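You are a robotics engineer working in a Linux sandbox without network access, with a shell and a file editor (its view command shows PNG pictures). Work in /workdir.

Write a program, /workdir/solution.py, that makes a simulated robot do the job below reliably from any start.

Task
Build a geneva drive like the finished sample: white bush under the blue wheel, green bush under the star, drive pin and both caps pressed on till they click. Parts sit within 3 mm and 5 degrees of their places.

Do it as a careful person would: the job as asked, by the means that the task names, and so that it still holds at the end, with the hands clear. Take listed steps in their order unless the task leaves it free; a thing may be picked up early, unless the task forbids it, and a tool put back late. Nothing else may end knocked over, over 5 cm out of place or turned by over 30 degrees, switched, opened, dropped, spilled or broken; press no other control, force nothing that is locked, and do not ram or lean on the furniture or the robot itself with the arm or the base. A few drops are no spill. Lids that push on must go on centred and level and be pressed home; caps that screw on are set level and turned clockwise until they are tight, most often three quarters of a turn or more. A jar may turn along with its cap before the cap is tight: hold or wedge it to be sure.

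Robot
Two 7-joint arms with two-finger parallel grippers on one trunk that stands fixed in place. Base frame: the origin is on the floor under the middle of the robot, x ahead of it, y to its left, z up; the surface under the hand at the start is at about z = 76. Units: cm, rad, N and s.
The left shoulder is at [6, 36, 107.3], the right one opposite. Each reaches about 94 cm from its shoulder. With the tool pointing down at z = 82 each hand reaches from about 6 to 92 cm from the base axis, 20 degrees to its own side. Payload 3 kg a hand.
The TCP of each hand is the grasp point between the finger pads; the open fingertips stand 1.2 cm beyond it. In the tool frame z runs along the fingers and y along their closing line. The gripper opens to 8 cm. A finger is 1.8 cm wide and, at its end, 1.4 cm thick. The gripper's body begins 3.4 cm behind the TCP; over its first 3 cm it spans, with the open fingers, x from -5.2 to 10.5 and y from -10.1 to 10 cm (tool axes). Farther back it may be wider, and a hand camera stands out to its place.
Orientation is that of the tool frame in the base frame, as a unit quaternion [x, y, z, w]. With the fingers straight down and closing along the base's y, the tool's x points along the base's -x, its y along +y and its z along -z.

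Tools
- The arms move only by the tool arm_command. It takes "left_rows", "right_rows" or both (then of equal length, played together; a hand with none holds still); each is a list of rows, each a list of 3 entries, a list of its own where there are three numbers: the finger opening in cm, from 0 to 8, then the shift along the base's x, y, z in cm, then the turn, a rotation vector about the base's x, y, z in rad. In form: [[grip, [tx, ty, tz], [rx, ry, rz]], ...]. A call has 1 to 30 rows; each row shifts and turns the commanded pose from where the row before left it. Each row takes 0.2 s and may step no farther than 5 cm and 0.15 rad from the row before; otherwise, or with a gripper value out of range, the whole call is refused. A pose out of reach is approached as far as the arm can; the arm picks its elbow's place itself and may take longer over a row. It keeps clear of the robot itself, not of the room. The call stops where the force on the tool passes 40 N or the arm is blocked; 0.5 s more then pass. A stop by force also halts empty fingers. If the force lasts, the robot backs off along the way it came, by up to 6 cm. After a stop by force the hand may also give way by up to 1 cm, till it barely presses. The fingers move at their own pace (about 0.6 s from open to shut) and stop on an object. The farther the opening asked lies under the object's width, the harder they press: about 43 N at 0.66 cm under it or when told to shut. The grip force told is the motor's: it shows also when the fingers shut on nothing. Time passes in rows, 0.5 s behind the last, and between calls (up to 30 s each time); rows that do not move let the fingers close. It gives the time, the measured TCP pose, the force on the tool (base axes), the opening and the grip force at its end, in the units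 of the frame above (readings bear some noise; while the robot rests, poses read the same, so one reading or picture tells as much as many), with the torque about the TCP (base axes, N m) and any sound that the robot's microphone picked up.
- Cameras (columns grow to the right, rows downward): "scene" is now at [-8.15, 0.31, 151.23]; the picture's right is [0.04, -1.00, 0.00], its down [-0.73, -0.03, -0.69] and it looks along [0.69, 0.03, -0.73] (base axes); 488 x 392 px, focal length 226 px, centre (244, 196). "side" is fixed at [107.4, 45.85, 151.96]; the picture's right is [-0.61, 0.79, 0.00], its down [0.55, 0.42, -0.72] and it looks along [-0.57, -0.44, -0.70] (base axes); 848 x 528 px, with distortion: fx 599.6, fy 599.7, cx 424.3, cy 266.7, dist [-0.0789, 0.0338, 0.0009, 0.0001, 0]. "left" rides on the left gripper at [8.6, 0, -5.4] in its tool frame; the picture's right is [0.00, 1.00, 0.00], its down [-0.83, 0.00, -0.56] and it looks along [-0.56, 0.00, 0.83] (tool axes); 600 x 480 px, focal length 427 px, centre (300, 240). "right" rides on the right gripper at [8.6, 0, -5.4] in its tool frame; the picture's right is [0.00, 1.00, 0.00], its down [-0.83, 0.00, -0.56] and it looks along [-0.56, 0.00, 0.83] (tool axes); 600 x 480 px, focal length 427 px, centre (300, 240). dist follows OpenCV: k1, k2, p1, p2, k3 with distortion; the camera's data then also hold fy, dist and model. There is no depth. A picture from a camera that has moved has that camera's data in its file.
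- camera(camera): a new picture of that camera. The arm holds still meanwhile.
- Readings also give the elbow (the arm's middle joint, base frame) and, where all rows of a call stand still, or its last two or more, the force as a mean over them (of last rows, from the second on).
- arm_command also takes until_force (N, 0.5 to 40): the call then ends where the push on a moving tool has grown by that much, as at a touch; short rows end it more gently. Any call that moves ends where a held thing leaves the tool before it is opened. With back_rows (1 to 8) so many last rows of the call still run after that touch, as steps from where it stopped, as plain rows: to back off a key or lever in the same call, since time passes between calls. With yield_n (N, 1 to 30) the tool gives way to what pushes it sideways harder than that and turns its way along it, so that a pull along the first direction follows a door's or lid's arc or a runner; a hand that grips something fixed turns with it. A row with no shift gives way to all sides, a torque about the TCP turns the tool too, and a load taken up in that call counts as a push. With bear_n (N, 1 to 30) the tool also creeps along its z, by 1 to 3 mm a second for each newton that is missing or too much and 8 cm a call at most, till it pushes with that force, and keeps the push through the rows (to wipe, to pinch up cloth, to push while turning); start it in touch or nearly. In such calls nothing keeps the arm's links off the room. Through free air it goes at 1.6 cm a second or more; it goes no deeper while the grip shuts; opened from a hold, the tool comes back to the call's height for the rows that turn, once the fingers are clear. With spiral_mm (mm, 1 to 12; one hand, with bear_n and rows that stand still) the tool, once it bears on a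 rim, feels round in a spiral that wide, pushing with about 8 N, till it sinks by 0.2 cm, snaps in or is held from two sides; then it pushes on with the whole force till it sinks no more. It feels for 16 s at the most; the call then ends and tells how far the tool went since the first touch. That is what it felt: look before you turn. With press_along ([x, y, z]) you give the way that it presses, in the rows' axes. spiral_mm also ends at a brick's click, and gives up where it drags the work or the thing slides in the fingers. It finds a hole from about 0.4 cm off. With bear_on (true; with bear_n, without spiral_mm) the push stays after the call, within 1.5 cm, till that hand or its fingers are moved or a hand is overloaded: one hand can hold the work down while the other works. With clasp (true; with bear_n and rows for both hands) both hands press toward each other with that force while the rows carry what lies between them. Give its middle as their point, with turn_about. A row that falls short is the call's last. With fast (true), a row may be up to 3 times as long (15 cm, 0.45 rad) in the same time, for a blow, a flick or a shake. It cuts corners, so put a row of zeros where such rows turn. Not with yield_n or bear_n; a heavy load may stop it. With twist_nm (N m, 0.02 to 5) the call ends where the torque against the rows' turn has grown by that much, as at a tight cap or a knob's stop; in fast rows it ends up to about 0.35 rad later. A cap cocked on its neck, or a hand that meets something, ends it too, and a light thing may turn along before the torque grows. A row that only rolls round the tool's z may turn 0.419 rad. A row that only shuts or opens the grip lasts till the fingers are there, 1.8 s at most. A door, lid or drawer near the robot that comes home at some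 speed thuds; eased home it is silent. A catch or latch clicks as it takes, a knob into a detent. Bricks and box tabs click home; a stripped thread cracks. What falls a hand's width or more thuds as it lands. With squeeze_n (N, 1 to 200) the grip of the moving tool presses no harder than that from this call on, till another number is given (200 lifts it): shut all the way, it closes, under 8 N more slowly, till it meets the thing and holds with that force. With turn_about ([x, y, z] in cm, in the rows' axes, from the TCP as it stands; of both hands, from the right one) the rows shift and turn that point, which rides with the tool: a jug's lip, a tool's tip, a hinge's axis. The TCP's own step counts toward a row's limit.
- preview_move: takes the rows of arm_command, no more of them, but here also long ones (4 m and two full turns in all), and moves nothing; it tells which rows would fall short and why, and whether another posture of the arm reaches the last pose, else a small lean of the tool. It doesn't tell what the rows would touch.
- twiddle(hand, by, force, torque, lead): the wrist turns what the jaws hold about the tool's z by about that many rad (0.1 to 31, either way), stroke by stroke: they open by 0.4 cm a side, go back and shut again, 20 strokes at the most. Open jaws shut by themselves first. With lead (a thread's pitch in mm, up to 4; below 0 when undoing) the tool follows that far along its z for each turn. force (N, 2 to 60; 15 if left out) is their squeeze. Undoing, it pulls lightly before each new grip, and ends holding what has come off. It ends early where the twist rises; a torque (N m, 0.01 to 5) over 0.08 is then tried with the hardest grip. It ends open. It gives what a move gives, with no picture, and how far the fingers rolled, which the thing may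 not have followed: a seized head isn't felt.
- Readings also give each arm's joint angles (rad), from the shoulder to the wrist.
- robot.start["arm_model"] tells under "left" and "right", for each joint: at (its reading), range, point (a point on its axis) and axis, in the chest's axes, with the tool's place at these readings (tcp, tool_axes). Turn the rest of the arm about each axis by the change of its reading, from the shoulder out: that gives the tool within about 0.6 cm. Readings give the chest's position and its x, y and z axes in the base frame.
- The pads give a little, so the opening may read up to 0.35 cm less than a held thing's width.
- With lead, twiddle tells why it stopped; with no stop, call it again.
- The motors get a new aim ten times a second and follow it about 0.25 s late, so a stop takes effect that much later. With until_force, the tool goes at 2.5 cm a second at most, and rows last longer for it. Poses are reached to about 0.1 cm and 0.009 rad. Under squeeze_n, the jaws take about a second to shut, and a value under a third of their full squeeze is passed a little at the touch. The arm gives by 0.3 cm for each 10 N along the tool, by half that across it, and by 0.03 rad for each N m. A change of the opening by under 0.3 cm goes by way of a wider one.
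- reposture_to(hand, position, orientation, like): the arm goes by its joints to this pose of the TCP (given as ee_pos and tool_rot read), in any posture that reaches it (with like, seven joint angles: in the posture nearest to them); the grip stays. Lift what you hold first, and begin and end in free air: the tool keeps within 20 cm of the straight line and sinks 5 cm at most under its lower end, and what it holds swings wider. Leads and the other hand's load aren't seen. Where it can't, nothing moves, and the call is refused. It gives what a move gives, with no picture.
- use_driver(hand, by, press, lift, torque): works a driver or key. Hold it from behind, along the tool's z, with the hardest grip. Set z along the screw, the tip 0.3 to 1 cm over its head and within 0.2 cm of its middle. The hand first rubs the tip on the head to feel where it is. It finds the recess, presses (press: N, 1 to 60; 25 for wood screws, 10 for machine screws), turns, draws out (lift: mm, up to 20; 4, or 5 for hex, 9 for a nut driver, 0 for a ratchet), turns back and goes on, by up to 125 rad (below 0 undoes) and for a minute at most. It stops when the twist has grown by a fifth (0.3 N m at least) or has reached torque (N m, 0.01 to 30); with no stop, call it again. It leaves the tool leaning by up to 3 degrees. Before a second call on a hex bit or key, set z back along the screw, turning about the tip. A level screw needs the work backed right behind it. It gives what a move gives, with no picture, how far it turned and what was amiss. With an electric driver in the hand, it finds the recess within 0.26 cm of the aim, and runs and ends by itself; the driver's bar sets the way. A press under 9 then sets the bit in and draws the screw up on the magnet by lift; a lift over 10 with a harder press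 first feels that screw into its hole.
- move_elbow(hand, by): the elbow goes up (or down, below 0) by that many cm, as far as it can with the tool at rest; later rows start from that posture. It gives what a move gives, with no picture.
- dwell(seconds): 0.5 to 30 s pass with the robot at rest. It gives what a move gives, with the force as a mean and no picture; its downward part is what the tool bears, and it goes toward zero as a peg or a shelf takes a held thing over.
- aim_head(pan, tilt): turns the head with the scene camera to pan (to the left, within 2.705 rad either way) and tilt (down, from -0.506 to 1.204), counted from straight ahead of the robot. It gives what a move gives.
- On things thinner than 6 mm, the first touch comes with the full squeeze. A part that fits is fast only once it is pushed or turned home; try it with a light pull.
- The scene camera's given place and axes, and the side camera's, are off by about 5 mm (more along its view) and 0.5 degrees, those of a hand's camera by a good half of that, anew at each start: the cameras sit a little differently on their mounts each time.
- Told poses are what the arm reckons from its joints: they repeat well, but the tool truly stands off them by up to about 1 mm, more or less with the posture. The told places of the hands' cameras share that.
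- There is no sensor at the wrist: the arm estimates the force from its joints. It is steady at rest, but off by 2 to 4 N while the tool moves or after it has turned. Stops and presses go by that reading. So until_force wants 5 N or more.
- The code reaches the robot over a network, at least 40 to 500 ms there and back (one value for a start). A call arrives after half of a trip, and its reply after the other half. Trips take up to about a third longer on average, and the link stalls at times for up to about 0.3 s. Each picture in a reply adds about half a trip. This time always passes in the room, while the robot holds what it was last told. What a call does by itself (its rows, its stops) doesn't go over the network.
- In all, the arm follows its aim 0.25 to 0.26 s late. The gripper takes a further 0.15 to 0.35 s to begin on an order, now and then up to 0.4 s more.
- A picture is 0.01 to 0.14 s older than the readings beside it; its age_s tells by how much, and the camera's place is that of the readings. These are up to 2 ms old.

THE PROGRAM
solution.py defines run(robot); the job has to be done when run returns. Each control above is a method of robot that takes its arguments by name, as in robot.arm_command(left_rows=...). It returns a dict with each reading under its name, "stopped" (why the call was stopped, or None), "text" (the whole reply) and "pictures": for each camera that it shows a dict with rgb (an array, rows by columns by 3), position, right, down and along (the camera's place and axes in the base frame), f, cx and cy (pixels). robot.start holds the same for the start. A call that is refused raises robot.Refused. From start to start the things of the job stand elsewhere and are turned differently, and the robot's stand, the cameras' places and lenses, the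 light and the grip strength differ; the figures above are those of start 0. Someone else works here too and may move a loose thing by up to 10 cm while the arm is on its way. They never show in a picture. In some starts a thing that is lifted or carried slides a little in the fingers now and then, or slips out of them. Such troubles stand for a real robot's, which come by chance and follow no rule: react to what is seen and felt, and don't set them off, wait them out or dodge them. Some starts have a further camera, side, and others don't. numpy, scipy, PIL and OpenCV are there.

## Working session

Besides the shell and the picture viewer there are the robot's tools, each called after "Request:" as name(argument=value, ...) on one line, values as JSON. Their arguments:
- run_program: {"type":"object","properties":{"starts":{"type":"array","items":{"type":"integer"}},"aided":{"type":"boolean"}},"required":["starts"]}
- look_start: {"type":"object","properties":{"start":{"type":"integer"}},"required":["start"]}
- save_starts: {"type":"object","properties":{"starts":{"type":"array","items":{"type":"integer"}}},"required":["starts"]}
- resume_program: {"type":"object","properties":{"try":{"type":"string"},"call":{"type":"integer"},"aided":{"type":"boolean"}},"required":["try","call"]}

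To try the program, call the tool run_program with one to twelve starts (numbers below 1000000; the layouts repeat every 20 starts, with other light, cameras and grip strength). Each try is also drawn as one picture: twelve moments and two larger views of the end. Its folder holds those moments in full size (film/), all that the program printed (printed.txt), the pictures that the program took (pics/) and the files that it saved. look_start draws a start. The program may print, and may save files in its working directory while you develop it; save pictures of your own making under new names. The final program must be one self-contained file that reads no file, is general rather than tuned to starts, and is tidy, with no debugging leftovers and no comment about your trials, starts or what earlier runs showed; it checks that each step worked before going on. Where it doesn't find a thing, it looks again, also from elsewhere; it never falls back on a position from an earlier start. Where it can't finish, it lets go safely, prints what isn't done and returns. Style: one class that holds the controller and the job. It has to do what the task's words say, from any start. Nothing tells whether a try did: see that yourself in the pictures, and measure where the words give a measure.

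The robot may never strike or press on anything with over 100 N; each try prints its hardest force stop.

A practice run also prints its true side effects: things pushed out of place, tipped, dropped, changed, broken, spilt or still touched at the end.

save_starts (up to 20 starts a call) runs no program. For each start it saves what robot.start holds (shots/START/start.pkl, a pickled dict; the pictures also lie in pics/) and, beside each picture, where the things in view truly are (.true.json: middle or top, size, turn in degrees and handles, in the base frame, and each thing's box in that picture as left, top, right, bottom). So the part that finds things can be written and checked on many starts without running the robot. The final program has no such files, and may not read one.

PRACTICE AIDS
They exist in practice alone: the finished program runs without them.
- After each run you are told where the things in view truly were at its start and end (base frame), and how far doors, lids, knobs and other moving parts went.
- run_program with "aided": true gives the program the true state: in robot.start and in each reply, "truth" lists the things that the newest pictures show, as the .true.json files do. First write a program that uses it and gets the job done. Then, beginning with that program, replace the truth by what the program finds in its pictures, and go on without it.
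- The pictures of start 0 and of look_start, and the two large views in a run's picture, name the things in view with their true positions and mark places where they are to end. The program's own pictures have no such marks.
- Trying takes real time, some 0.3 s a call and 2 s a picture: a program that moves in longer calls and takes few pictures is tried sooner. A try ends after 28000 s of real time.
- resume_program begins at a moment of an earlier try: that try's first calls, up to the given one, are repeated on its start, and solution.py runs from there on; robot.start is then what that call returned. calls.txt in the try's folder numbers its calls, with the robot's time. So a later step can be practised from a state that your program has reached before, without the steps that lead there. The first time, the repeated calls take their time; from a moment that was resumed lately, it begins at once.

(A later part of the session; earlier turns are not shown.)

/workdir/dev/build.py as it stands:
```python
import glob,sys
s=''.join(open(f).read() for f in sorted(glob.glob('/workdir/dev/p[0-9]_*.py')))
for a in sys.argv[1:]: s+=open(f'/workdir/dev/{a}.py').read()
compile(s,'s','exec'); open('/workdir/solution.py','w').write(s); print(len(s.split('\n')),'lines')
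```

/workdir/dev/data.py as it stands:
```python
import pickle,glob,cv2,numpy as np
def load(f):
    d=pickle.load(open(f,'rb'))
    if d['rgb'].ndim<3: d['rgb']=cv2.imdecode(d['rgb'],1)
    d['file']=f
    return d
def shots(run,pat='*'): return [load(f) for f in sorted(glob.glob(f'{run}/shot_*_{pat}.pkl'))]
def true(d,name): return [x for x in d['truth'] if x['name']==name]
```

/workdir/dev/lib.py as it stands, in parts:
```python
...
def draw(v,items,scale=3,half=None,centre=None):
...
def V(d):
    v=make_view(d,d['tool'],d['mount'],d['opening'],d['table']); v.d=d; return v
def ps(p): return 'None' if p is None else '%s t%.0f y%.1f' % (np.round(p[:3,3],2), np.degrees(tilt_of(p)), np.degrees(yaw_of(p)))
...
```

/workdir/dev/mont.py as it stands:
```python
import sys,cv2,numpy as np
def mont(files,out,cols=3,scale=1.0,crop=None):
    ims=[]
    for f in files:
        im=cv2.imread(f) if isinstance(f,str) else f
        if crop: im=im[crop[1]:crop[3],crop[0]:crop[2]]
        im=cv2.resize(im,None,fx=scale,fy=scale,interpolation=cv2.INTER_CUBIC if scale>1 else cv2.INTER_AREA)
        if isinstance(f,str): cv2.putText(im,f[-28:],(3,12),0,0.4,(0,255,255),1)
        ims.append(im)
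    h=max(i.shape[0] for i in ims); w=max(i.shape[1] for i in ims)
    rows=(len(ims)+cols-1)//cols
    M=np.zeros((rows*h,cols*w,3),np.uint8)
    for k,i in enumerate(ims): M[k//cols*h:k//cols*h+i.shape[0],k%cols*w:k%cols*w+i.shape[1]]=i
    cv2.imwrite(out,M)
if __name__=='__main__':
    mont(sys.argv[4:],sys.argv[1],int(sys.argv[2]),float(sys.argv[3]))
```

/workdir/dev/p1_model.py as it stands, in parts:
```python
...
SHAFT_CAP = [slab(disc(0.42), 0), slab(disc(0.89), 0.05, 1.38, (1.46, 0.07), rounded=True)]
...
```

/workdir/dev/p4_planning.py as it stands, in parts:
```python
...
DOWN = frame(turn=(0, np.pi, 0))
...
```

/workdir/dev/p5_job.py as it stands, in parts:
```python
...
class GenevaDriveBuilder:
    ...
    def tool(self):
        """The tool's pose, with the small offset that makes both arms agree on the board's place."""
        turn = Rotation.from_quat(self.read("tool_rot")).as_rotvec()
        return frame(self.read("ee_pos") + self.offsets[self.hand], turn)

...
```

```bash
cd /workdir/dev; python build.py harness; awk 'length>110{print FILENAME": "FNR": "length}' p*.py; python -m pyflakes --version 2>&1 | head -1
```

```text
1475 lines
p3_finding.py: 224: 113
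p5_job.py: 173: 117
p5_job.py: 182: 111
p5_job.py: 209: 116
p5_job.py: 259: 115
p5_job.py: 260: 115
p5_job.py: 288: 111
p5_job.py: 290: 121
p5_job.py: 307: 111
p5_job.py: 370: 111
p5_job.py: 375: 112
p5_job.py: 401: 111
p5_job.py: 425: 119
p5_job.py: 427: 114
p5_job.py: 429: 114
p5_job.py: 431: 114
python3.13: No module named pyflakes
```

Request:
run_program(starts=[100,101,102,103,104,105,106,107])

```text
start 100: the program ran to its end; ended at 331 s after 211 calls; force stops 0; side effects: none; picture: runs/011_start100/film.png
truly, at the start (base frame, cm): short bush middle [55.0, 12.2, 76.5], turned 91.0 degrees; long bush middle [55.0, 17.6, 77.0], turned -112.0 degrees; drive wheel middle [56.4, -10.9, 77.5], turned -16.0 degrees; star wheel middle [74.5, -9.7, 77.0], turned -72.0 degrees; drive pin middle [63.2, 34.9, 78.2], turned 129.0 degrees; shaft cap middle [48.3, 7.6, 76.7], turned -61.0 degrees; shaft cap middle [66.8, 33.1, 76.7], turned -2.0 degrees; finished geneva sample middle [70.5, 52.0, 79.8], turned -90.0 degrees; pin rest middle [76.0, 32.0, 76.7], turned -90.0 degrees; geneva drive board middle [70.0, 12.0, 79.5], turned -90.0 degrees; brake lever middle [91.0, 43.6, 90.0], turned to 0.0 degrees (shut 0.0, open -35.0)
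truly, at the end (base frame, cm): short bush middle [70.9, 16.4, 78.6], turned 101.0 degrees; long bush middle [70.9, 9.4, 79.1], turned -143.0 degrees; drive wheel middle [70.9, 16.4, 80.5], turned 91.0 degrees; star wheel middle [70.9, 9.4, 81.0], turned -30.0 degrees; drive pin middle [70.9, 19.9, 81.4], turned 89.0 degrees; shaft cap middle [70.9, 16.4, 82.9], turned -72.0 degrees; shaft cap middle [70.9, 9.4, 82.9], turned 8.0 degrees; finished geneva sample middle [70.5, 52.0, 79.8], turned -90.0 degrees
truly, parts that move: brake lever turns from 0 (shut) to -35 (open) degrees: 0 at the start, 0 to 0 on the way, 0 at the end

start 101: the program ran to its end; ended at 328 s after 208 calls; force stops 0; side effects: none; picture: runs/011_start101/film.png
truly, at the start (base frame, cm): short bush middle [48.3, 30.8, 76.5], turned -175.0 degrees; long bush middle [45.9, 10.7, 77.0], turned 31.0 degrees; drive wheel middle [45.1, -16.3, 77.5], turned 174.0 degrees; star wheel middle [70.2, -20.9, 77.0], turned 87.0 degrees; drive pin middle [49.3, 25.5, 78.2], turned -64.0 degrees; shaft cap middle [54.0, 21.7, 76.7], turned 1.0 degrees; shaft cap middle [45.7, 2.4, 76.7], turned -114.0 degrees; finished geneva sample middle [60.5, 42.0, 79.8], turned -90.0 degrees; geneva drive board middle [60.0, 2.0, 79.5], turned -90.0 degrees; pin rest middle [66.0, 22.0, 76.7], turned -90.0 degrees; model carrier middle [82.1, 5.2, 80.5], turned -91.0 degrees
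truly, at the end (base frame, cm): short bush middle [60.8, 6.5, 78.6], turned 85.0 degrees; long bush middle [60.8, -0.5, 79.1], turned 41.0 degrees; drive wheel middle [60.8, 6.5, 80.5], turned 89.0 degrees; star wheel middle [60.8, -0.5, 81.0], turned 150.0 degrees; drive pin middle [60.9, 10.0, 81.4], turned -74.0 degrees; shaft cap middle [60.8, -0.5, 82.9], turned -20.0 degrees; shaft cap middle [60.8, 6.5, 82.9], turned -114.0 degrees; finished geneva sample middle [60.5, 42.0, 79.8], turned -90.0 degrees; brake lever middle [81.0, 33.6, 90.0], turned to 0.0 degrees (shut 0.0, open -35.0); pin rest middle [66.0, 22.0, 76.7], turned -90.0 degrees
truly, parts that move: brake lever turns from 0 (shut) to -35 (open) degrees: 0 at the start, 0 to 0 on the way, 0 at the end

start 102: the program ran to its end; ended at 302 s after 207 calls; force stops 0; side effects: none; picture: runs/011_start102/film.png
truly, at the start (base frame, cm): short bush middle [52.0, 1.9, 76.5], turned 149.0 degrees; long bush middle [45.9, 0.8, 77.0], turned 76.0 degrees; drive wheel middle [53.4, -20.1, 77.5], turned 34.0 degrees; star wheel middle [67.6, -16.4, 77.0], turned 91.0 degrees; drive pin middle [57.0, 22.8, 78.2], turned -93.0 degrees; shaft cap middle [52.0, 7.4, 76.7], turned -15.0 degrees; shaft cap middle [68.8, 16.6, 76.7], turned -11.0 degrees; geneva drive board middle [65.0, 2.0, 79.5], turned -90.0 degrees; finished geneva sample middle [65.5, 42.0, 79.8], turned -90.0 degrees; pin rest middle [71.0, 22.0, 76.7], turned -90.0 degrees; model carrier middle [87.1, 5.2, 80.5], turned -91.0 degrees; brake lever middle [86.0, 33.6, 90.0], turned to 0.0 degrees (shut 0.0, open -35.0)
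truly, at the end (base frame, cm): short bush middle [65.9, 6.4, 78.6], turned 159.0 degrees; long bush middle [65.8, -0.6, 79.1], turned 67.0 degrees; drive wheel middle [65.9, 6.4, 80.5], turned 92.0 degrees; star wheel middle [65.8, -0.5, 81.0], turned 90.0 degrees; drive pin middle [65.8, 9.9, 81.4], turned -113.0 degrees; shaft cap middle [65.9, 6.5, 82.9], turned -15.0 degrees; shaft cap middle [65.9, -0.5, 82.9], turned 9.0 degrees; finished geneva sample middle [65.5, 42.0, 79.8], turned -90.0 degrees
truly, parts that move: brake lever turns from 0 (shut) to -35 (open) degrees: 0 at the start, 0 to 0 on the way, 0 at the end

start 103: the program ran to its end; ended at 321 s after 208 calls; force stops 0; side effects: none; picture: runs/011_start103/film.png
truly, at the start (base frame, cm): short bush middle [57.0, 21.7, 76.5], turned 163.0 degrees; long bush middle [44.4, 0.5, 77.0], turned -128.0 degrees; drive wheel middle [44.3, -19.5, 77.5], turned 99.0 degrees; star wheel middle [64.3, -29.0, 77.0], turned 171.0 degrees; drive pin middle [42.8, 15.3, 78.2], turned 170.0 degrees; shaft cap middle [67.9, 11.1, 76.7], turned 76.0 degrees; shaft cap middle [42.4, 7.0, 76.7], turned 171.0 degrees; brake lever middle [81.0, 28.6, 90.0], turned to 0.0 degrees (shut 0.0, open -35.0); finished geneva sample middle [60.5, 37.0, 79.8], turned -90.0 degrees; pin rest middle [66.0, 17.0, 76.7], turned -90.0 degrees; geneva drive board middle [60.0, -3.0, 79.5], turned -90.0 degrees; hand wheel middle [94.8, 39.4, 96.7], turned to -0.0 degrees (shut 0.0, open 360.0); model carrier middle [82.1, 0.2, 80.5], turned -91.0 degrees; brake model middle [86.6, 48.2, 87.2], turned -90.0 degrees
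truly, at the end (base frame, cm): short bush middle [60.9, 1.5, 78.6], turned -178.0 degrees; long bush middle [60.8, -5.5, 79.1], turned -138.0 degrees; drive wheel middle [60.9, 1.5, 80.5], turned 90.0 degrees; star wheel middle [60.8, -5.5, 81.0], turned -150.0 degrees; drive pin middle [60.9, 4.9, 81.4], turned 150.0 degrees; shaft cap middle [60.9, 1.5, 82.9], turned 27.0 degrees; shaft cap middle [60.9, -5.5, 82.9], turned 152.0 degrees; finished geneva sample middle [60.5, 37.0, 79.8], turned -90.0 degrees; brake lever middle [81.0, 28.6, 90.0], turned to 0.0 degrees (shut 0.0, open -35.0)
truly, parts that move: brake lever turns from 0 (shut) to -35 (open) degrees: 0 at the start, 0 to 0 on the way, 0 at the end; hand wheel turns from 0 (shut) to 360 (open) degrees: -0 at the start, -0 to -0 on the way, -0 at the end

start 104: the program ran to its end; ended at 345 s after 214 calls; force stops 0; side effects: none; picture: runs/011_start104/film.png
truly, at the start (base frame, cm): short bush middle [60.8, 31.6, 76.5], turned -104.0 degrees; long bush middle [48.3, 20.9, 77.0], turned -169.0 degrees; drive wheel middle [46.7, -7.8, 77.5], turned -170.0 degrees; star wheel middle [62.6, -9.7, 77.0], turned -147.0 degrees; drive pin middle [48.8, 32.3, 78.2], turned 13.0 degrees; shaft cap middle [42.9, 6.6, 76.7], turned 121.0 degrees; shaft cap middle [47.0, 26.4, 76.7], turned -143.0 degrees; finished geneva sample middle [60.5, 52.0, 79.8], turned -90.0 degrees; pin rest middle [66.0, 32.0, 76.7], turned -90.0 degrees; brake lever middle [81.0, 43.6, 90.0], turned to 0.0 degrees (shut 0.0, open -35.0); geneva drive board middle [60.0, 12.0, 79.5], turned -90.0 degrees
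truly, at the end (base frame, cm): short bush middle [60.9, 16.6, 78.6], turned -110.0 degrees; long bush middle [60.9, 9.6, 79.1], turned -142.0 degrees; drive wheel middle [60.9, 16.6, 80.5], turned 92.0 degrees; star wheel middle [60.9, 9.6, 81.0], turned -150.0 degrees; drive pin middle [60.8, 20.0, 81.4], turned -17.0 degrees; shaft cap middle [60.9, 16.6, 82.9], turned 119.0 degrees; shaft cap middle [60.9, 9.6, 82.9], turned -163.0 degrees; finished geneva sample middle [60.5, 52.0, 79.8], turned -90.0 degrees; pin rest middle [66.0, 32.0, 76.7], turned -90.0 degrees; brake lever middle [81.0, 43.6, 90.0], turned to 0.0 degrees (shut 0.0, open -35.0)
truly, parts that move: brake lever turns from 0 (shut) to -35 (open) degrees: 0 at the start, 0 to 0 on the way, 0 at the end

start 105: the program ran to its end; ended at 343 s after 226 calls; force stops 0; side effects: none; picture: runs/011_start105/film.png
truly, at the start (base frame, cm): short bush middle [60.2, 6.9, 76.5], turned 29.0 degrees; long bush middle [68.7, 13.3, 77.0], turned -106.0 degrees; drive wheel middle [53.9, -19.1, 77.5], turned -176.0 degrees; star wheel middle [73.9, -29.1, 77.0], turned 123.0 degrees; drive pin middle [52.2, 6.7, 78.2], turned -93.0 degrees; shaft cap middle [57.0, 19.3, 76.7], turned 60.0 degrees; shaft cap middle [56.1, 0.3, 76.7], turned 113.0 degrees; finished geneva sample middle [70.5, 32.0, 79.8], turned -90.0 degrees; brake lever middle [91.0, 23.6, 90.0], turned to 0.0 degrees (shut 0.0, open -35.0); pin rest middle [76.0, 12.0, 76.7], turned -90.0 degrees; hand wheel middle [104.8, 34.4, 96.7], turned to -0.0 degrees (shut 0.0, open 360.0); geneva drive board middle [70.0, -8.0, 79.5], turned -90.0 degrees
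truly, at the end (base frame, cm): short bush middle [70.8, -3.5, 78.6], turned 18.0 degrees; long bush middle [70.8, -10.5, 79.1], turned -76.0 degrees; drive wheel middle [70.9, -3.5, 80.5], turned 92.0 degrees; star wheel middle [70.9, -10.5, 81.0], turned 150.0 degrees; drive pin middle [70.7, 0.0, 81.4], turned -104.0 degrees; shaft cap middle [70.9, -10.5, 82.9], turned 30.0 degrees; shaft cap middle [70.9, -3.5, 82.9], turned 160.0 degrees; finished geneva sample middle [70.5, 32.0, 79.8], turned -90.0 degrees
truly, parts that move: brake lever turns from 0 (shut) to -35 (open) degrees: 0 at the start, 0 to 0 on the way, 0 at the end; hand wheel turns from 0 (shut) to 360 (open) degrees: -0 at the start, -0 to -0 on the way, -0 at the end

start 106: the program ran to its end; ended at 410 s after 224 calls; force stops 0; side effects: none; picture: runs/011_start106/film.png
truly, at the start (base frame, cm): short bush middle [50.5, 18.4, 76.5], turned 29.0 degrees; long bush middle [51.9, 8.9, 77.0], turned 28.0 degrees; drive wheel middle [52.7, 0.1, 77.5], turned 94.0 degrees; star wheel middle [77.4, -24.8, 77.0], turned 2.0 degrees; drive pin middle [59.9, 22.9, 78.2], turned -89.0 degrees; shaft cap middle [54.7, 13.5, 76.7], turned 101.0 degrees; shaft cap middle [70.7, 11.8, 76.7], turned -80.0 degrees; geneva drive board middle [70.0, -3.0, 79.5], turned -90.0 degrees; finished geneva sample middle [70.5, 37.0, 79.8], turned -90.0 degrees; pin rest middle [76.0, 17.0, 76.7], turned -90.0 degrees
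truly, at the end (base frame, cm): short bush middle [71.0, 1.3, 78.6], turned 11.0 degrees; long bush middle [71.1, -5.7, 79.1], turned 39.0 degrees; drive wheel middle [71.1, 1.3, 80.5], turned 91.0 degrees; star wheel middle [71.1, -5.7, 81.0], turned 31.0 degrees; drive pin middle [71.0, 4.7, 81.4], turned -128.0 degrees; shaft cap middle [71.1, -5.7, 82.9], turned 82.0 degrees; shaft cap middle [71.0, 1.3, 82.9], turned -90.0 degrees; finished geneva sample middle [70.5, 37.0, 79.8], turned -90.0 degrees

start 107: the program ran to its end; ended at 364 s after 204 calls; force stops 0; side effects: none; picture: runs/011_start107/film.png
truly, at the start (base frame, cm): short bush middle [45.0, -0.9, 76.5], turned -177.0 degrees; long bush middle [57.8, 14.8, 77.0], turned -24.0 degrees; drive wheel middle [49.5, -29.0, 77.5], turned 138.0 degrees; star wheel middle [70.9, -29.7, 77.0], turned -87.0 degrees; drive pin middle [52.9, 5.7, 78.2], turned -17.0 degrees; shaft cap middle [66.2, 11.7, 76.7], turned -77.0 degrees; shaft cap middle [50.8, -7.8, 76.7], turned 94.0 degrees; finished geneva sample middle [65.5, 32.0, 79.8], turned -90.0 degrees; geneva drive board middle [65.0, -8.0, 79.5], turned -90.0 degrees; pin rest middle [71.0, 12.0, 76.7], turned -90.0 degrees; brake lever middle [86.0, 23.6, 90.0], turned to 0.0 degrees (shut 0.0, open -35.0)
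truly, at the end (base frame, cm): short bush middle [65.8, -3.5, 78.6], turned 172.0 degrees; long bush middle [65.8, -10.5, 79.1], turned -14.0 degrees; drive wheel middle [65.8, -3.5, 80.5], turned 90.0 degrees; star wheel middle [65.8, -10.5, 81.0], turned -90.0 degrees; drive pin middle [65.8, -0.1, 81.4], turned -17.0 degrees; shaft cap middle [65.8, -10.5, 82.9], turned -97.0 degrees; shaft cap middle [65.8, -3.5, 82.9], turned 96.0 degrees; finished geneva sample middle [65.5, 32.0, 79.8], turned -90.0 degrees
truly, parts that move: brake lever turns from 0 (shut) to -35 (open) degrees: 0 at the start, 0 to 0 on the way, 0 at the end
```

```bash
cd /workdir/runs/011_start106; cut -c1-210 log.txt; cat printed.txt | tail -5
```

```text
cal [69.99 -2.99 78.03] t0 y-0.0 0.2 [ 8.78  0.09 -4.95]
cal [69.97 -3.04 77.97] t0 y0.0 0.24 [ 8.07  0.12 -5.09]
 #53 t94 l survey  sample [70.49 37.05 77.97] t0 y-0.1
   white bush [50.4  18.34 76.03] t0 y0.0
   blue wheel [52.71  0.17 76.03] t0 y93.2
   green bush [51.84  8.9  76.03] t0 y0.0
   star [ 77.37 -24.76  76.03] t0 y31.6
   drive pin [59.9  22.91 76.03] t0 y0.0
   wheel's cap [70.68 11.9  76.03] t0 y0.0
   star's cap [54.56 13.34 76.03] t0 y0.0
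   pin rest [76.   17.07 76.03] t0 y0.0 L [0.68, 0.83]
 #56 t104 r way_to_seat  white bush cpu7 r 3.5 leans 0.00 0.00 goal t0 drop 0.6 w2.2 L []
 #66 t123 r pick True [50.5  18.29 76.03] t0 y-0.2 hold [-0.07 -0.    0.77] w 2.11 f 30 L [0.1, 0.81]
 #69 t128 r check_hold True [70.76  1.44 84.27] t0 y-20.1 hold [-0.07 -0.    0.78] L [0.8, 0.79]
    #72 132.7 {'until_force': 11} [70.73, 1.4, 84.04] F [2.3, 0.2, -0.4] w 2.11  row 5 (right hand): the force on the tool changed by as much as 
 #73 t136 r insert True off [-0.01  0.01  0.61] L []
 #76 t140 r find_on_seat 0.02 [70.78  1.51 78.11] t0 y-0.0 off [-0.01  0.    0.03] L [0.74]
 #77 t140 r way_to_seat  blue wheel cpu10 r 0.4 leans 0.00 0.00 goal t0 drop 0 w1.6 L []
 #86 t155 r pick True [52.65  0.11 76.02] t0 y93.4 hold [-0.01  0.    0.79] w 1.56 f 30 L [0.1, 0.88]
 #89 t160 r check_hold True [70.86  1.48 84.35] t0 y105.1 hold [-0.01  0.01  0.82] L [0.9, 0.9]
 #92 t166 r insert True off [-0.01  0.02  0.01] L []
 #95 t170 r find_on_seat 0.01 [70.79  1.51 79.09] t0 y75.2 off [-0.    0.    0.01] L [0.86]
 #96 t170 r way_to_seat  green bush cpu15 r 0.8 leans 0.00 0.00 goal t0 drop 0.6 w2.2 L []
 #105 t187 r pick True [51.81  8.86 76.02] t0 y-0.1 hold [-0.03 -0.    0.7 ] w 2.08 f 30 L [0.73, 0.88]
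 #108 t193 r check_hold True [70.82 -5.38 84.38] t0 y10.3 hold [-0.03 -0.    0.71] L [0.81, 0.82]
 #111 t199 r insert True off [-0.   -0.    0.59] L []
 #114 t203 r find_on_seat 0.02 [70.78 -5.49 78.11] t0 y-0.0 off [-0.01  0.    0.03] L [0.69]
 #115 t203 r way_to_seat  star cpu17 r 0.0 leans 0.00 0.00 goal t0 drop 0 w2.2 L []
 #124 t218 r pick True [ 77.36 -24.86  76.02] t0 y31.4 hold [-0.01 -0.01  0.73] w 2.11 f 30 L [0.0, 0.87]
 #127 t223 r check_hold True [70.73 -5.44 84.31] t0 y59.6 hold [-0.01 -0.01  0.74] L [0.89, 0.89]
 #130 t228 r insert True off [0.02 0.   0.03] L []
 #133 t232 r find_on_seat 0.01 [70.79 -5.49 80.11] t0 y0.4 off [0.   0.   0.03] L [0.88]
 #136 t241 l way_to_seat  drive pin cpu20 l 0.4 leans 0.00 0.00 goal t0 drop 0 w1.7 L []
 #145 t255 l pick True [59.81 22.95 76.02] t0 y0.0 hold [0.03 0.01 0.19] w 1.64 f 30 L [0.15, 0.82]
 #148 t260 l check_hold True [71.7   4.81 81.25] t0 y-39.7 hold [0.03 0.01 0.19] L [0.81, 0.81]
 #148 t260 l measure_wheel  [70.78  1.59 79.09] t0 y75.1 L []
    #151 266.5 {'until_force': 16} [71.72, 4.89, 82.71] F [1.6, 0.3, 2.4] w 1.64 snap row 8 (left hand): the force on the tool changed by as much as w
 #151 t266 l insert True off [ 0.07  0.   -0.05] L []
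 #152 t268 l turn_crank  [70.79  1.51 79.08] t0 y90.7 L []
 #155 t272 l find_on_seat 0.04 [70.74  5.01 79.15] t0 y-0.0 off [-0.    0.   -0.08] L [0.85]
 #156 t272 l way_to_seat  wheel's cap cpu23 l 2.9 leans 0.00 0.00 goal t0 drop 0 w1.8 L []
 #165 t286 l pick True [70.58 11.93 76.02] t0 y-0.1 hold [ 0.02 -0.02  0.58] w 1.69 f 30 L [0.03, 0.92]
 #168 t290 l check_hold True [70.87  1.44 84.28] t0 y-9.9 hold [ 0.02 -0.02  0.59] L [0.83, 0.88]
    #171 295.5 {'until_force': 16} [70.76, 1.54, 83.45] F [-1.0, 2.2, -0.6] w 1.69 snap row 10 (left hand): the force on the tool changed by as much as 
 #171 t296 l insert True off [-0.04  0.09  0.03] L []
 #174 t300 l find_on_seat 0.05 [70.81  1.52 82.01] t0 y-0.0 off [ 0.02  0.01 -0.07] L [0.89]
 #177 t308 r way_to_seat  star's cap cpu25 r 3.3 leans 0.00 0.00 goal t0 drop 0 w1.8 L []
 #187 t325 r pick True [54.63 13.42 76.02] t0 y-0.1 hold [0.06 0.02 0.7 ] w 1.69 f 30 L [0.1, 0.89]
 #190 t330 r check_hold True [70.71 -5.42 84.38] t0 y-19.5 hold [0.06 0.02 0.67] L [0.71, 0.71]
    #193 335.5 {'until_force': 16} [70.78, -5.5, 83.61] F [-1.6, -0.3, -1.7] w 1.69 snap row 8 (right hand): the force on the tool changed by as much as 
 #193 t336 r insert True off [-0.07 -0.03  0.05] L []
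 #196 t340 r find_on_seat inf [70.79 -5.49 82.2 ] t0 y-0.0 off [ 0.   -0.    0.11] L [0.18]
 #209 t364 r measure_wheel  [71.05  1.3  79.06] t0 y91.3 L []
 #209 t364 r follow_board  [70.26 -3.23 78.03] t0 y0.4 L []
 #209 t364 r find_on_seat 0.03 [71.09 -5.73 82.06] t0 y0.4 off [ 0.01 -0.01 -0.03] L [0.87]
 #222 t392 r measure_wheel  [71.05  1.31 79.05] t0 y91.4 L []
 #222 t392 r follow_board  [70.27 -3.21 78.03] t0 y0.4 L []
 #222 t392 r find_on_seat 0.02 [71.04  1.3  79.03] t0 y91.5 off [ 0.    0.01 -0.04] L [0.84]
 #222 t392 r find_on_seat 0.03 [71.08 -5.7  80.07] t0 y0.6 off [-0.01  0.01 -0.  ] L [0.89]
 #222 t392 r find_on_seat 0.03 [70.95  4.79 79.16] t0 y0.4 off [-0.   -0.01 -0.07] L [0.82]
 #222 t392 r find_on_seat 0.04 [71.03  1.3  82.04] t0 y0.4 off [-0.01  0.   -0.05] L [0.93]
 #222 t392 r find_on_seat 0.02 [71.09 -5.72 82.06] t0 y0.4 off [ 0.   -0.01 -0.03] L [0.88]
 #222 t392 r inspect  [71.04  1.3  79.03] t0 y91.5 L []
cpu 40.585062266
```

View /workdir/runs/011_start106/film.png

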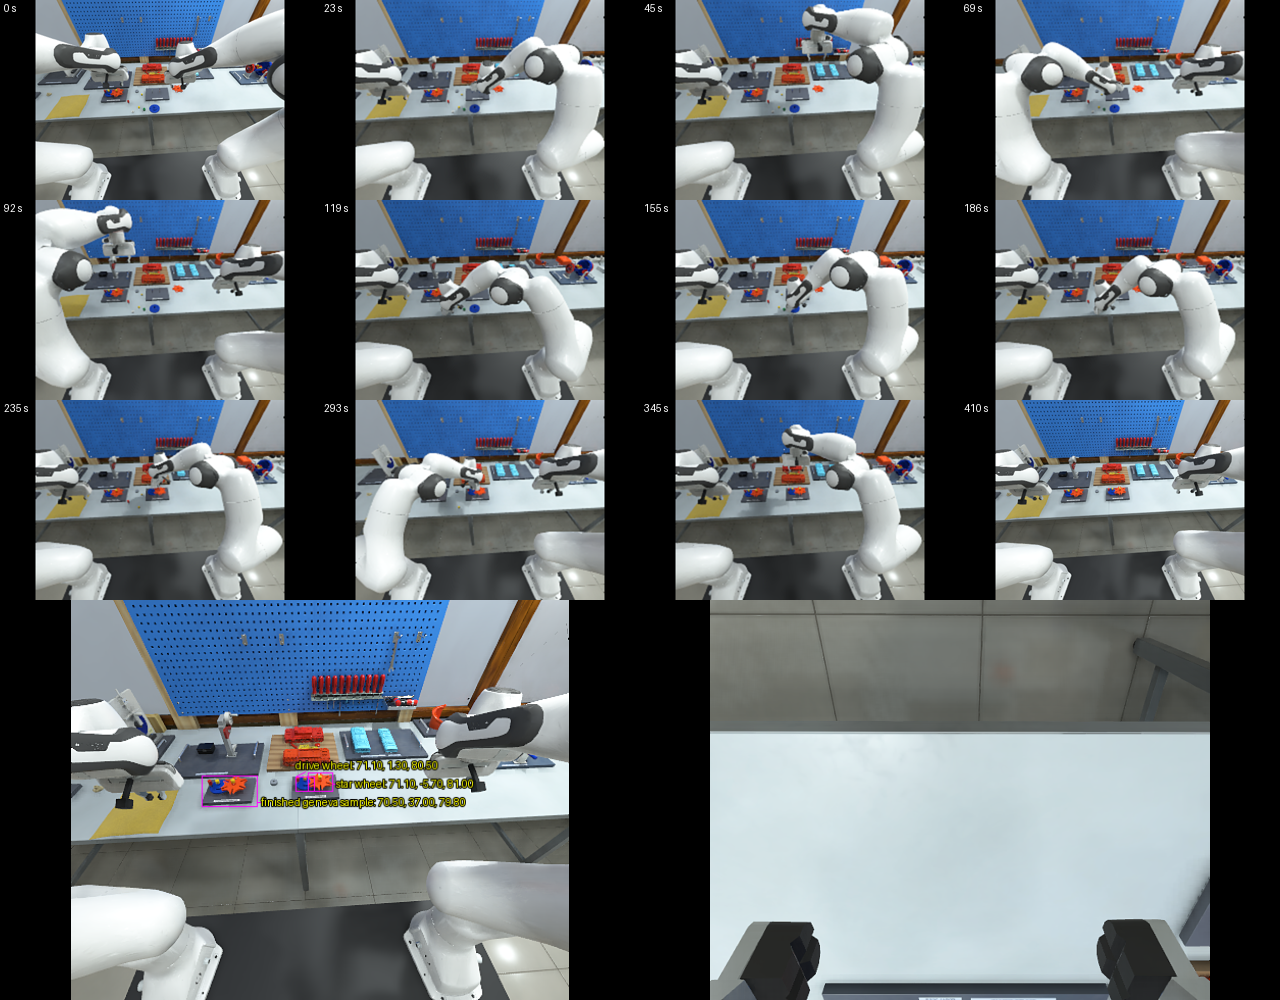

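```bash
cd /workdir/runs/011_start106; grep -E "^(18[5-9]|19[0-9]) " joints.txt; sed -n 188,200p calls.txt | cut -c1-250; ls | tr '\n' ' '; ls film pics | tr '\n' ' '
```

```text
185 [ 42.    46.   103.03] [ 0.14 -0.53 -0.4   2.67 -0.24  0.98 -0.08] [54.67 13.49 77.52] [ 0.6   0.87  0.23  1.57 -0.27  0.72 -0.05]
186 [ 42.    45.99 103.03] [ 0.14 -0.53 -0.4   2.67 -0.24  0.98 -0.08] [54.67 13.46 77.52] [ 0.6   0.87  0.22  1.57 -0.27  0.72 -0.05]
189 [ 42.    46.   103.03] [ 0.14 -0.53 -0.4   2.67 -0.24  0.98 -0.08] [70.77 -5.41 85.85] [ 0.31  0.77  0.16  1.49 -0.13  0.89 -0.15]
191 [ 41.99  45.99 103.04] [ 0.14 -0.53 -0.4   2.67 -0.24  0.98 -0.08] [70.94 -5.51 85.33] [ 0.32  0.79  0.15  1.48 -0.14  0.89 -0.13]
192 [ 41.99  46.   103.04] [ 0.14 -0.53 -0.4   2.67 -0.24  0.98 -0.08] [70.78 -5.48 84.8 ] [ 0.32  0.79  0.15  1.49 -0.14  0.88 -0.13]
193 [ 42.    45.99 103.04] [ 0.14 -0.53 -0.4   2.67 -0.24  0.98 -0.08] [70.78 -5.5  83.61] [ 0.32  0.81  0.15  1.49 -0.14  0.85 -0.13]
194 [ 42.    45.99 103.03] [ 0.14 -0.53 -0.4   2.67 -0.24  0.98 -0.08] [70.93 -5.51 83.75] [ 0.32  0.81  0.15  1.48 -0.14  0.85 -0.14]
195 [ 42.    46.   103.03] [ 0.14 -0.53 -0.4   2.67 -0.24  0.98 -0.08] [70.87 -5.43 89.69] [ 0.31  0.71  0.16  1.48 -0.13  0.95 -0.14]
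198 [ 42.    46.01 103.03] [ 0.14 -0.53 -0.4   2.67 -0.24  0.98 -0.08] [ 67.01  -2.98 104.95] [0.38 0.78 0.12 0.92 0.07 1.75 0.49]
188 325.9 s preview_move
189 330.4 s arm_command
190 330.7 s camera
191 332.0 s arm_command
192 333.1 s arm_command
193 335.5 s arm_command
194 337.4 s arm_command
195 339.6 s arm_command
196 340.0 s camera
197 340.6 s preview_move
198 344.6 s arm_command
199 345.0 s camera
200 346.1 s preview_move
calls.txt film film.png joints.txt log.txt pics printed.txt shot_005_survey.pkl shot_008_measure_board.pkl shot_011_measure_board.pkl shot_014_measure_board.pkl shot_017_measure_board.pkl shot_020_measure_board.pkl shot_024_measure_board.pkl shot_028_survey.pkl shot_033_measure_board.pkl shot_036_measure_board.pkl shot_039_measure_board.pkl shot_042_measure_board.pkl shot_045_measure_board.pkl shot_049_measure_board.pkl shot_053_survey.pkl shot_060_pick.pkl shot_062_pick.pkl shot_066_pick.pkl shot_069_put_on.pkl shot_076_check_seat.pkl shot_080_pick.pkl shot_082_pick.pkl shot_086_pick.pkl shot_089_put_on.pkl shot_095_check_seat.pkl shot_099_pick.pkl shot_101_pick.pkl shot_105_pick.pkl shot_108_put_on.pkl shot_114_check_seat.pkl shot_118_pick.pkl shot_120_pick.pkl shot_124_pick.pkl shot_127_put_on.pkl shot_133_check_seat.pkl shot_139_pick.pkl shot_141_pick.pkl shot_145_pick.pkl shot_148_put_on.pkl shot_155_check_seat.pkl shot_159_pick.pkl shot_161_pick.pkl shot_165_pick.pkl shot_168_put_on.pkl shot_174_check_seat.pkl shot_181_pick.pkl shot_183_pick.pkl shot_187_pick.pkl shot_190_put_on.pkl shot_196_check_seat.pkl shot_199_follow_board.pkl shot_202_follow_board.pkl shot_205_follow_board.pkl shot_208_follow_board.pkl shot_213_follow_board.pkl shot_216_follow_board.pkl shot_219_follow_board.pkl shot_222_follow_board.pkl solution.py film: 00_0s.png 01_23s.png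 02_45s.png 03_69s.png 04_92s.png 05_119s.png 06_155s.png 07_186s.png 08_235s.png 09_293s.png 10_345s.png 11_410s.png  pics: 000_left.json 000_left.png 000_right.json 000_right.png 000_scene.json 000_scene.png 000_side.json 000_side.png 006_right.json 006_right.png 009_right.json 009_right.png 013_right.json 013_right.png 017_right.json 017_right.png 021_right.json 021_right.png 025_right.json 025_right.png 030_right.json 030_right.png 035_right.json 035_right.png 042_left.json 042_left.png 046_left.json 046_left.png 050_left.json 050_left.png 054_left.json 054_left.png 057_left.json 057_left.png 062_left.json 062_left.png 068_left.json 068_left.png 077_right.json 077_right.png 079_right.json 079_right.png 084_right.json 084_right.png 088_right.json 088_right.png 096_right.json 096_right.png 101_right.json 101_right.png 103_right.json 103_right.png 108_right.json 108_right.png 111_right.json 111_right.png 118_right.json 118_right.png 123_right.json 123_right.png 125_right.json 125_right.png 130_right.json 130_right.png 133_right.json 133_right.png 140_right.json 140_right.png 145_right.json 145_right.png 147_right.json 147_right.png 151_right.json 151_right.png 155_right.json 155_right.png 161_right.json 161_right.png 168_left.json 168_left.png 171_left.json 171_left.png 175_left.json 175_left.png 178_left.json 178_left.png 186_left.json 186_left.png 191_left.json 191_left.png 193_left.json 193_left.png 197_left.json 197_left.png 200_left.json 200_left.png 207_left.json 207_left.png 215_right.json 215_right.png 217_right.json 217_right.png 222_right.json 222_right.png 225_right.json 225_right.png 231_right.json 231_right.png 235_right.json 235_right.png 238_right.json 238_right.png 241_right.json 241_right.png 244_right.json 244_right.png 250_right.json 250_right.png 253_right.json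 253_right.png 257_right.json 257_right.png 260_right.json 260_right.png 
```

```bash
cd /workdir/runs; for d in 011_* 010_* 009_* 008_* 007_*; do echo "$d: $(grep -m1 '^cal' $d/log.txt | cut -c1-40) -> $(grep follow_board $d/log.txt | sed 's/.*follow_board//; s/L \[.*//' | tr '\n' '|')"; done
```

```text
011_start100: cal [70.02 11.91 78.03] t0 y-0.1 0.21 [  ->   [70.12 11.89 78.03] t0 y-0.2 |
011_start101: cal [60.04  1.95 78.04] t0 y-0.0 0.23 [  ->   [60.09  1.94 78.04] t0 y-0.1 |
011_start102: cal [64.98  1.96 78.02] t0 y0.0 0.29 [ 8 ->   [65.03  1.93 78.02] t0 y-0.0 |
011_start103: cal [60.03 -3.02 78.02] t0 y0.1 0.22 [ 8 ->   [60.07 -3.02 78.02] t0 y-0.1 |
011_start104: cal [60.1  11.89 78.02] t0 y-0.1 0.29 [  ->   [60.17 11.96 78.02] t0 y0.0 |
011_start105: cal [69.94 -8.02 78.02] t0 y-0.1 0.27 [  ->   [69.97 -7.96 78.02] t0 y-0.1 |
011_start106: cal [69.99 -2.99 78.03] t0 y-0.0 0.2 [ 8 ->   [70.26 -3.23 78.03] t0 y0.4 |  [70.27 -3.21 78.03] t0 y0.4 |
011_start107: cal [65.   -7.95 78.1 ] t0 y0.1 0.25 [ 8 ->   [64.99 -7.97 78.1 ] t0 y0.1 |
010_start22: cal [65.    2.03 77.99] t0 y0.1 0.17 [ 8 ->   [65.22  3.68 77.99] t0 y-1.4 |  [65.22  3.68 77.99] t0 y-1.3 |  [65.23  3.69 77.99] t0 y-1.3 |  [65.23  3.69 77.99] t0 y-1.4 |
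010_start27: cal [65.03 -8.09 78.07] t0 y-0.0 0.24 [  ->   [65.21 -6.45 78.07] t0 y-1.7 |  [65.23 -6.43 78.07] t0 y-1.7 |  [65.22 -6.43 78.07] t0 y-1.7 |  [65.22 -6.45 78.07] t0 y-1.7 |  [65.23 -6.43 78.07] t0 y-1.8 |
009_start10: cal [65.03  6.93 78.07] t0 y0.0 0.21 [ 8 -> 
009_start15: cal [64.98 -3.05 77.99] t0 y0.1 0.32 [ 8 -> 
009_start18: cal [65.01  6.98 78.03] t0 y-0.0 0.21 [  ->   [65.09  7.   78.03] t0 y0.1 |  [65.08  6.96 78.03] t0 y0.1 |
009_start19: cal [55.05  7.   78.06] t0 y0.0 0.23 [ 8 -> 
008_start10: cal [65.03  6.93 78.07] t0 y0.0 0.23 [ 8 -> 
008_start12: cal [55.01 -8.03 78.03] t0 y-0.0 0.19 [  ->   [55.03 -7.99 78.03] t0 y-0.1 |
008_start13: cal [69.97 -3.03 77.97] t0 y-0.0 0.27 [  ->   [69.99 -3.1  77.97] t0 y-0.3 |
008_start14: cal [60.02  2.   78.04] t0 y-0.1 0.19 [  ->   [60.05  2.05 77.99] t0 y0.1 |  [60.11  2.01 78.03] t0 y-0.1 |  [60.1   2.02 78.03] t0 y-0.2 |
008_start15: cal [64.99 -3.06 77.97] t0 y179.8 0.31 [ -> 
008_start16: cal [65.02 -3.05 78.01] t0 y-0.0 0.27 [  ->   [65.16 -2.81 78.03] t0 y2.0 |
007_start17: cal [74.94  1.95 77.94] t0 y-0.1 0.23 [  ->   [74.91  2.04 78.03] t0 y-0.2 |
007_start4: cal [60.01 12.03 78.02] t0 y0.0 0.2 [ 8. ->   [60.08 12.09 78.02] t0 y-0.1 |
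007_start6: cal [70.   -2.94 78.07] t0 y0.2 0.23 [ 8 ->   [70.05 -2.9  78.07] t0 y0.0 |
007_start7: cal [64.98 -8.   78.01] t0 y0.1 0.28 [ 8 ->   [64.99 -8.05 77.98] t0 y0.1 |
007_start8: cal [54.94 12.02 78.03] t0 y-0.0 0.2 [ 8 -> 
007_start9: cal [70.05 -8.03 78.05] t0 y0.1 0.36 [ 8 ->   [70.14 -7.96 78.05] t0 y0.1 |  [70.12 -7.93 78.01] t0 y0.2 |
```

View /workdir/start0/pics/000_side.png

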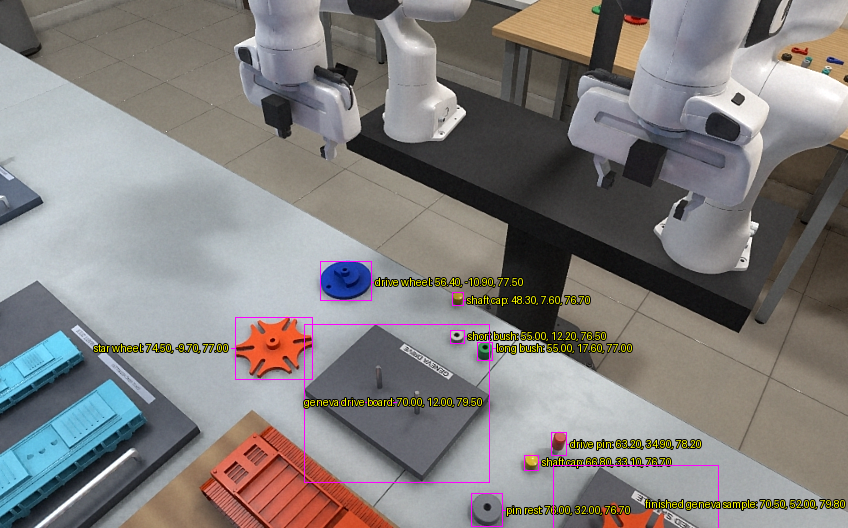

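```bash
cd /workdir/dev; cat reg2.py; cat lib.py | head -60
```

```text
# regression: hover checks, hold checks and seat checks on stored pictures
from lib import *
import sys,multiprocessing as mp,collections
cv2.setNumThreads(1)
class R: start={}
def builder(d):
    b=GenevaDriveBuilder(R); b.hand=d['hand']; b.board=d['board']; b.table=d['table']
    for p,q in zip(b.parts,d['poses']): p.pose=q
    for p in b.parts:
        if p.pose is not None and b.is_seated(p,.4): p.fitted=True
        else: return b,p
    return b,None
def job(f):
    d=load(f); b,p=builder(d)
    if p is None or p.pose is None or d['truth'] is None: return None
    kind=f.split('_',4)[-1][:-4]; kind=f[f.index('shot_')+9:-4]; v=V(d); T=true(d,TN[p.name])
    if kind=='pick':
        if d['opening']<p.width+.5: return None
        b.opening=d['opening']; b.search=lambda *a:None; old=p.pose
        r=b.is_as_planned(p,Record(grasp=frame(UP*30)@DOWN),v); L=likeness([v],p,p.pose,b.others(p)); pose=p.pose
    elif kind=='put_on':
        b.hold=d['hold']; r=b.check_hold(p,v); pose=v.tool@b.hold; L=likeness([v],p,pose)
    else:
        r=b.find_on_seat(p,[v])<.15; pose=p.pose; L=likeness([v],p,pose,b.others(p))
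    e=min([norm(placed(pose,UP*p.height/2)-x['centre']) for x in T]+[99])
    return kind,p.name[-5:]+(' lean' if tilt_of(v.tool@DOWN)>.35 else ''),L,e,'%s %s %s L%.2f %s'%(f[8:-4],p.name,r,L,err(d,p,pose))
if __name__=='__main__':
    F=[f for k in ('pick','put_on','check_seat') for f in sorted(glob.glob('../runs/%s/shot_*_%s.pkl'%(sys.argv[1],k)))]
    Rs=[r for r in mp.Pool().map(job,F,4) if r]; G=collections.defaultdict(list)
    for r in Rs:
        if r[3]<.3: G[r[:2]].append(r[2:4])
        if (r[3]<.3)!=(r[2]>(.35 if r[0]=='put_on' else .5)): print(r[4])
    for k in sorted(G): a=np.array(G[k]); print(k,len(a),'L min %.2f med %.2f; err med %.2f max %.2f'%(a[:,0].min(),np.median(a[:,0]),np.median(a[:,1]),a[:,1].max()))
import os,glob
_here=os.path.dirname(os.path.abspath(__file__))
for _f in sorted(glob.glob(_here+'/p[0-9]_*.py')): exec(compile(open(_f).read(),_f,'exec'))
from data import *
from mont import mont
np.set_printoptions(precision=3,suppress=True,linewidth=170)
_a=0.5972
NOM=np.eye(4); NOM[:3,:3]=np.array([[0,1,0],[-np.cos(_a),0,-np.sin(_a)],[-np.sin(_a),0,np.cos(_a)]]).T; NOM[:3,3]=[8.62,0,-5.41]
def view_of(d,mount,mode='b'):
    h=d['hand']; cam=np.eye(4); cam[:3,:3]=Rotation.from_matrix(np.array([d['right'],d['down'],d['along']]).T).as_matrix(); cam[:3,3]=d['position']
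    tool=cam@inv(NOM)
    if mode=='b': tool[:3,3]=d['last'][h+'_ee_pos']
    v=make_view(d,tool,mount,d['last'][h+'_gripper_width'],76.); v.d=d
    return v
def draw(v,items,scale=3,half=None,centre=None):
    im=cv2.resize(v.d['rgb'][...,::-1],None,fx=scale,fy=scale,interpolation=cv2.INTER_CUBIC); allp=[]
    for shape,pose in items:
        e=trace(v,shape,pose); allp.append(e.pixels)
        for u,s in zip(e.pixels,e.weights>.5): cv2.circle(im,tuple(int(a) for a in np.round((u+.5)*scale-.5)),1,(0,255,0) if s else (255,0,255),-1)
    if half:
        P=np.vstack(allp) if len(np.vstack(allp)) else np.array([[300,240]]); c=((P.min(0)+P.max(0))/2*scale).astype(int) if centre is None else (np.array(centre)*scale).astype(int)
        im=cv2.getRectSubPix(im,(2*half,2*half),(float(c[0])+.5,float(c[1])+.5))
    return im

TN = {'white bush':'short bush','blue wheel':'drive wheel','green bush':'long bush','star':'star wheel','drive pin':'drive pin',"wheel's cap":'shaft cap',"star's cap":'shaft cap','pin rest':'pin rest'}
def V(d):
    v=make_view(d,d['tool'],d['mount'],d['opening'],d['table']); v.d=d; return v
def ps(p): return 'None' if p is None else '%s t%.0f y%.1f' % (np.round(p[:3,3],2), np.degrees(tilt_of(p)), np.degrees(yaw_of(p)))
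def world(d):
    P=parts_in_order()
    for p,q in zip(P,d['poses']): p.pose=q
    return P
def err(d,part,pose):
    T=true(d,TN[part.name]) if d['truth'] else []
    if pose is None or not T: return ps(pose)+' TRUE %s'%[(x['centre'],x['tilt']) for x in T]
    c=placed(pose,UP*part.height/2); x=min(T,key=lambda x:norm(c-x['centre']))
    return ps(pose)+' err %s tt%s'%(np.round(c-x['centre'],2),x['tilt'])+(' yerr %.1f'%np.degrees(wrapped(yaw_of(pose)-np.radians(x['yaw']+(30 if part.symmetry<2 else 0)),part.symmetry)) if part.symmetry else '')
```

```bash
cd /workdir/dev; cat mont.py; cat > t12.py <<'E'
from lib import *
ims=[]
for f in ('187_pick','190_put_on'):
    d=load('../runs/011_start106/shot_%s.pkl'%f); v=V(d)
    d2=load('../runs/011_start106/shot_196_check_seat.pkl')
    ims.append(draw(v,[(SHAFT_CAP,v.tool@d2['hold'])],4,250))
    if f[:3]=='190': print(ps(v.tool@DOWN))
cv2.imwrite('m.png',np.hstack(ims))
E
python t12.py
```

```text
import sys,cv2,numpy as np
def mont(files,out,cols=3,scale=1.0,crop=None):
    ims=[]
    for f in files:
        im=cv2.imread(f) if isinstance(f,str) else f
        if crop: im=im[crop[1]:crop[3],crop[0]:crop[2]]
        im=cv2.resize(im,None,fx=scale,fy=scale,interpolation=cv2.INTER_CUBIC if scale>1 else cv2.INTER_AREA)
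        if isinstance(f,str): cv2.putText(im,f[-28:],(3,12),0,0.4,(0,255,255),1)
        ims.append(im)
    h=max(i.shape[0] for i in ims); w=max(i.shape[1] for i in ims)
    rows=(len(ims)+cols-1)//cols
    M=np.zeros((rows*h,cols*w,3),np.uint8)
    for k,i in enumerate(ims): M[k//cols*h:k//cols*h+i.shape[0],k%cols*w:k%cols*w+i.shape[1]]=i
    cv2.imwrite(out,M)
if __name__=='__main__':
    mont(sys.argv[4:],sys.argv[1],int(sys.argv[2]),float(sys.argv[3]))
[70.77 -5.41 85.85] t0 y37.8
```

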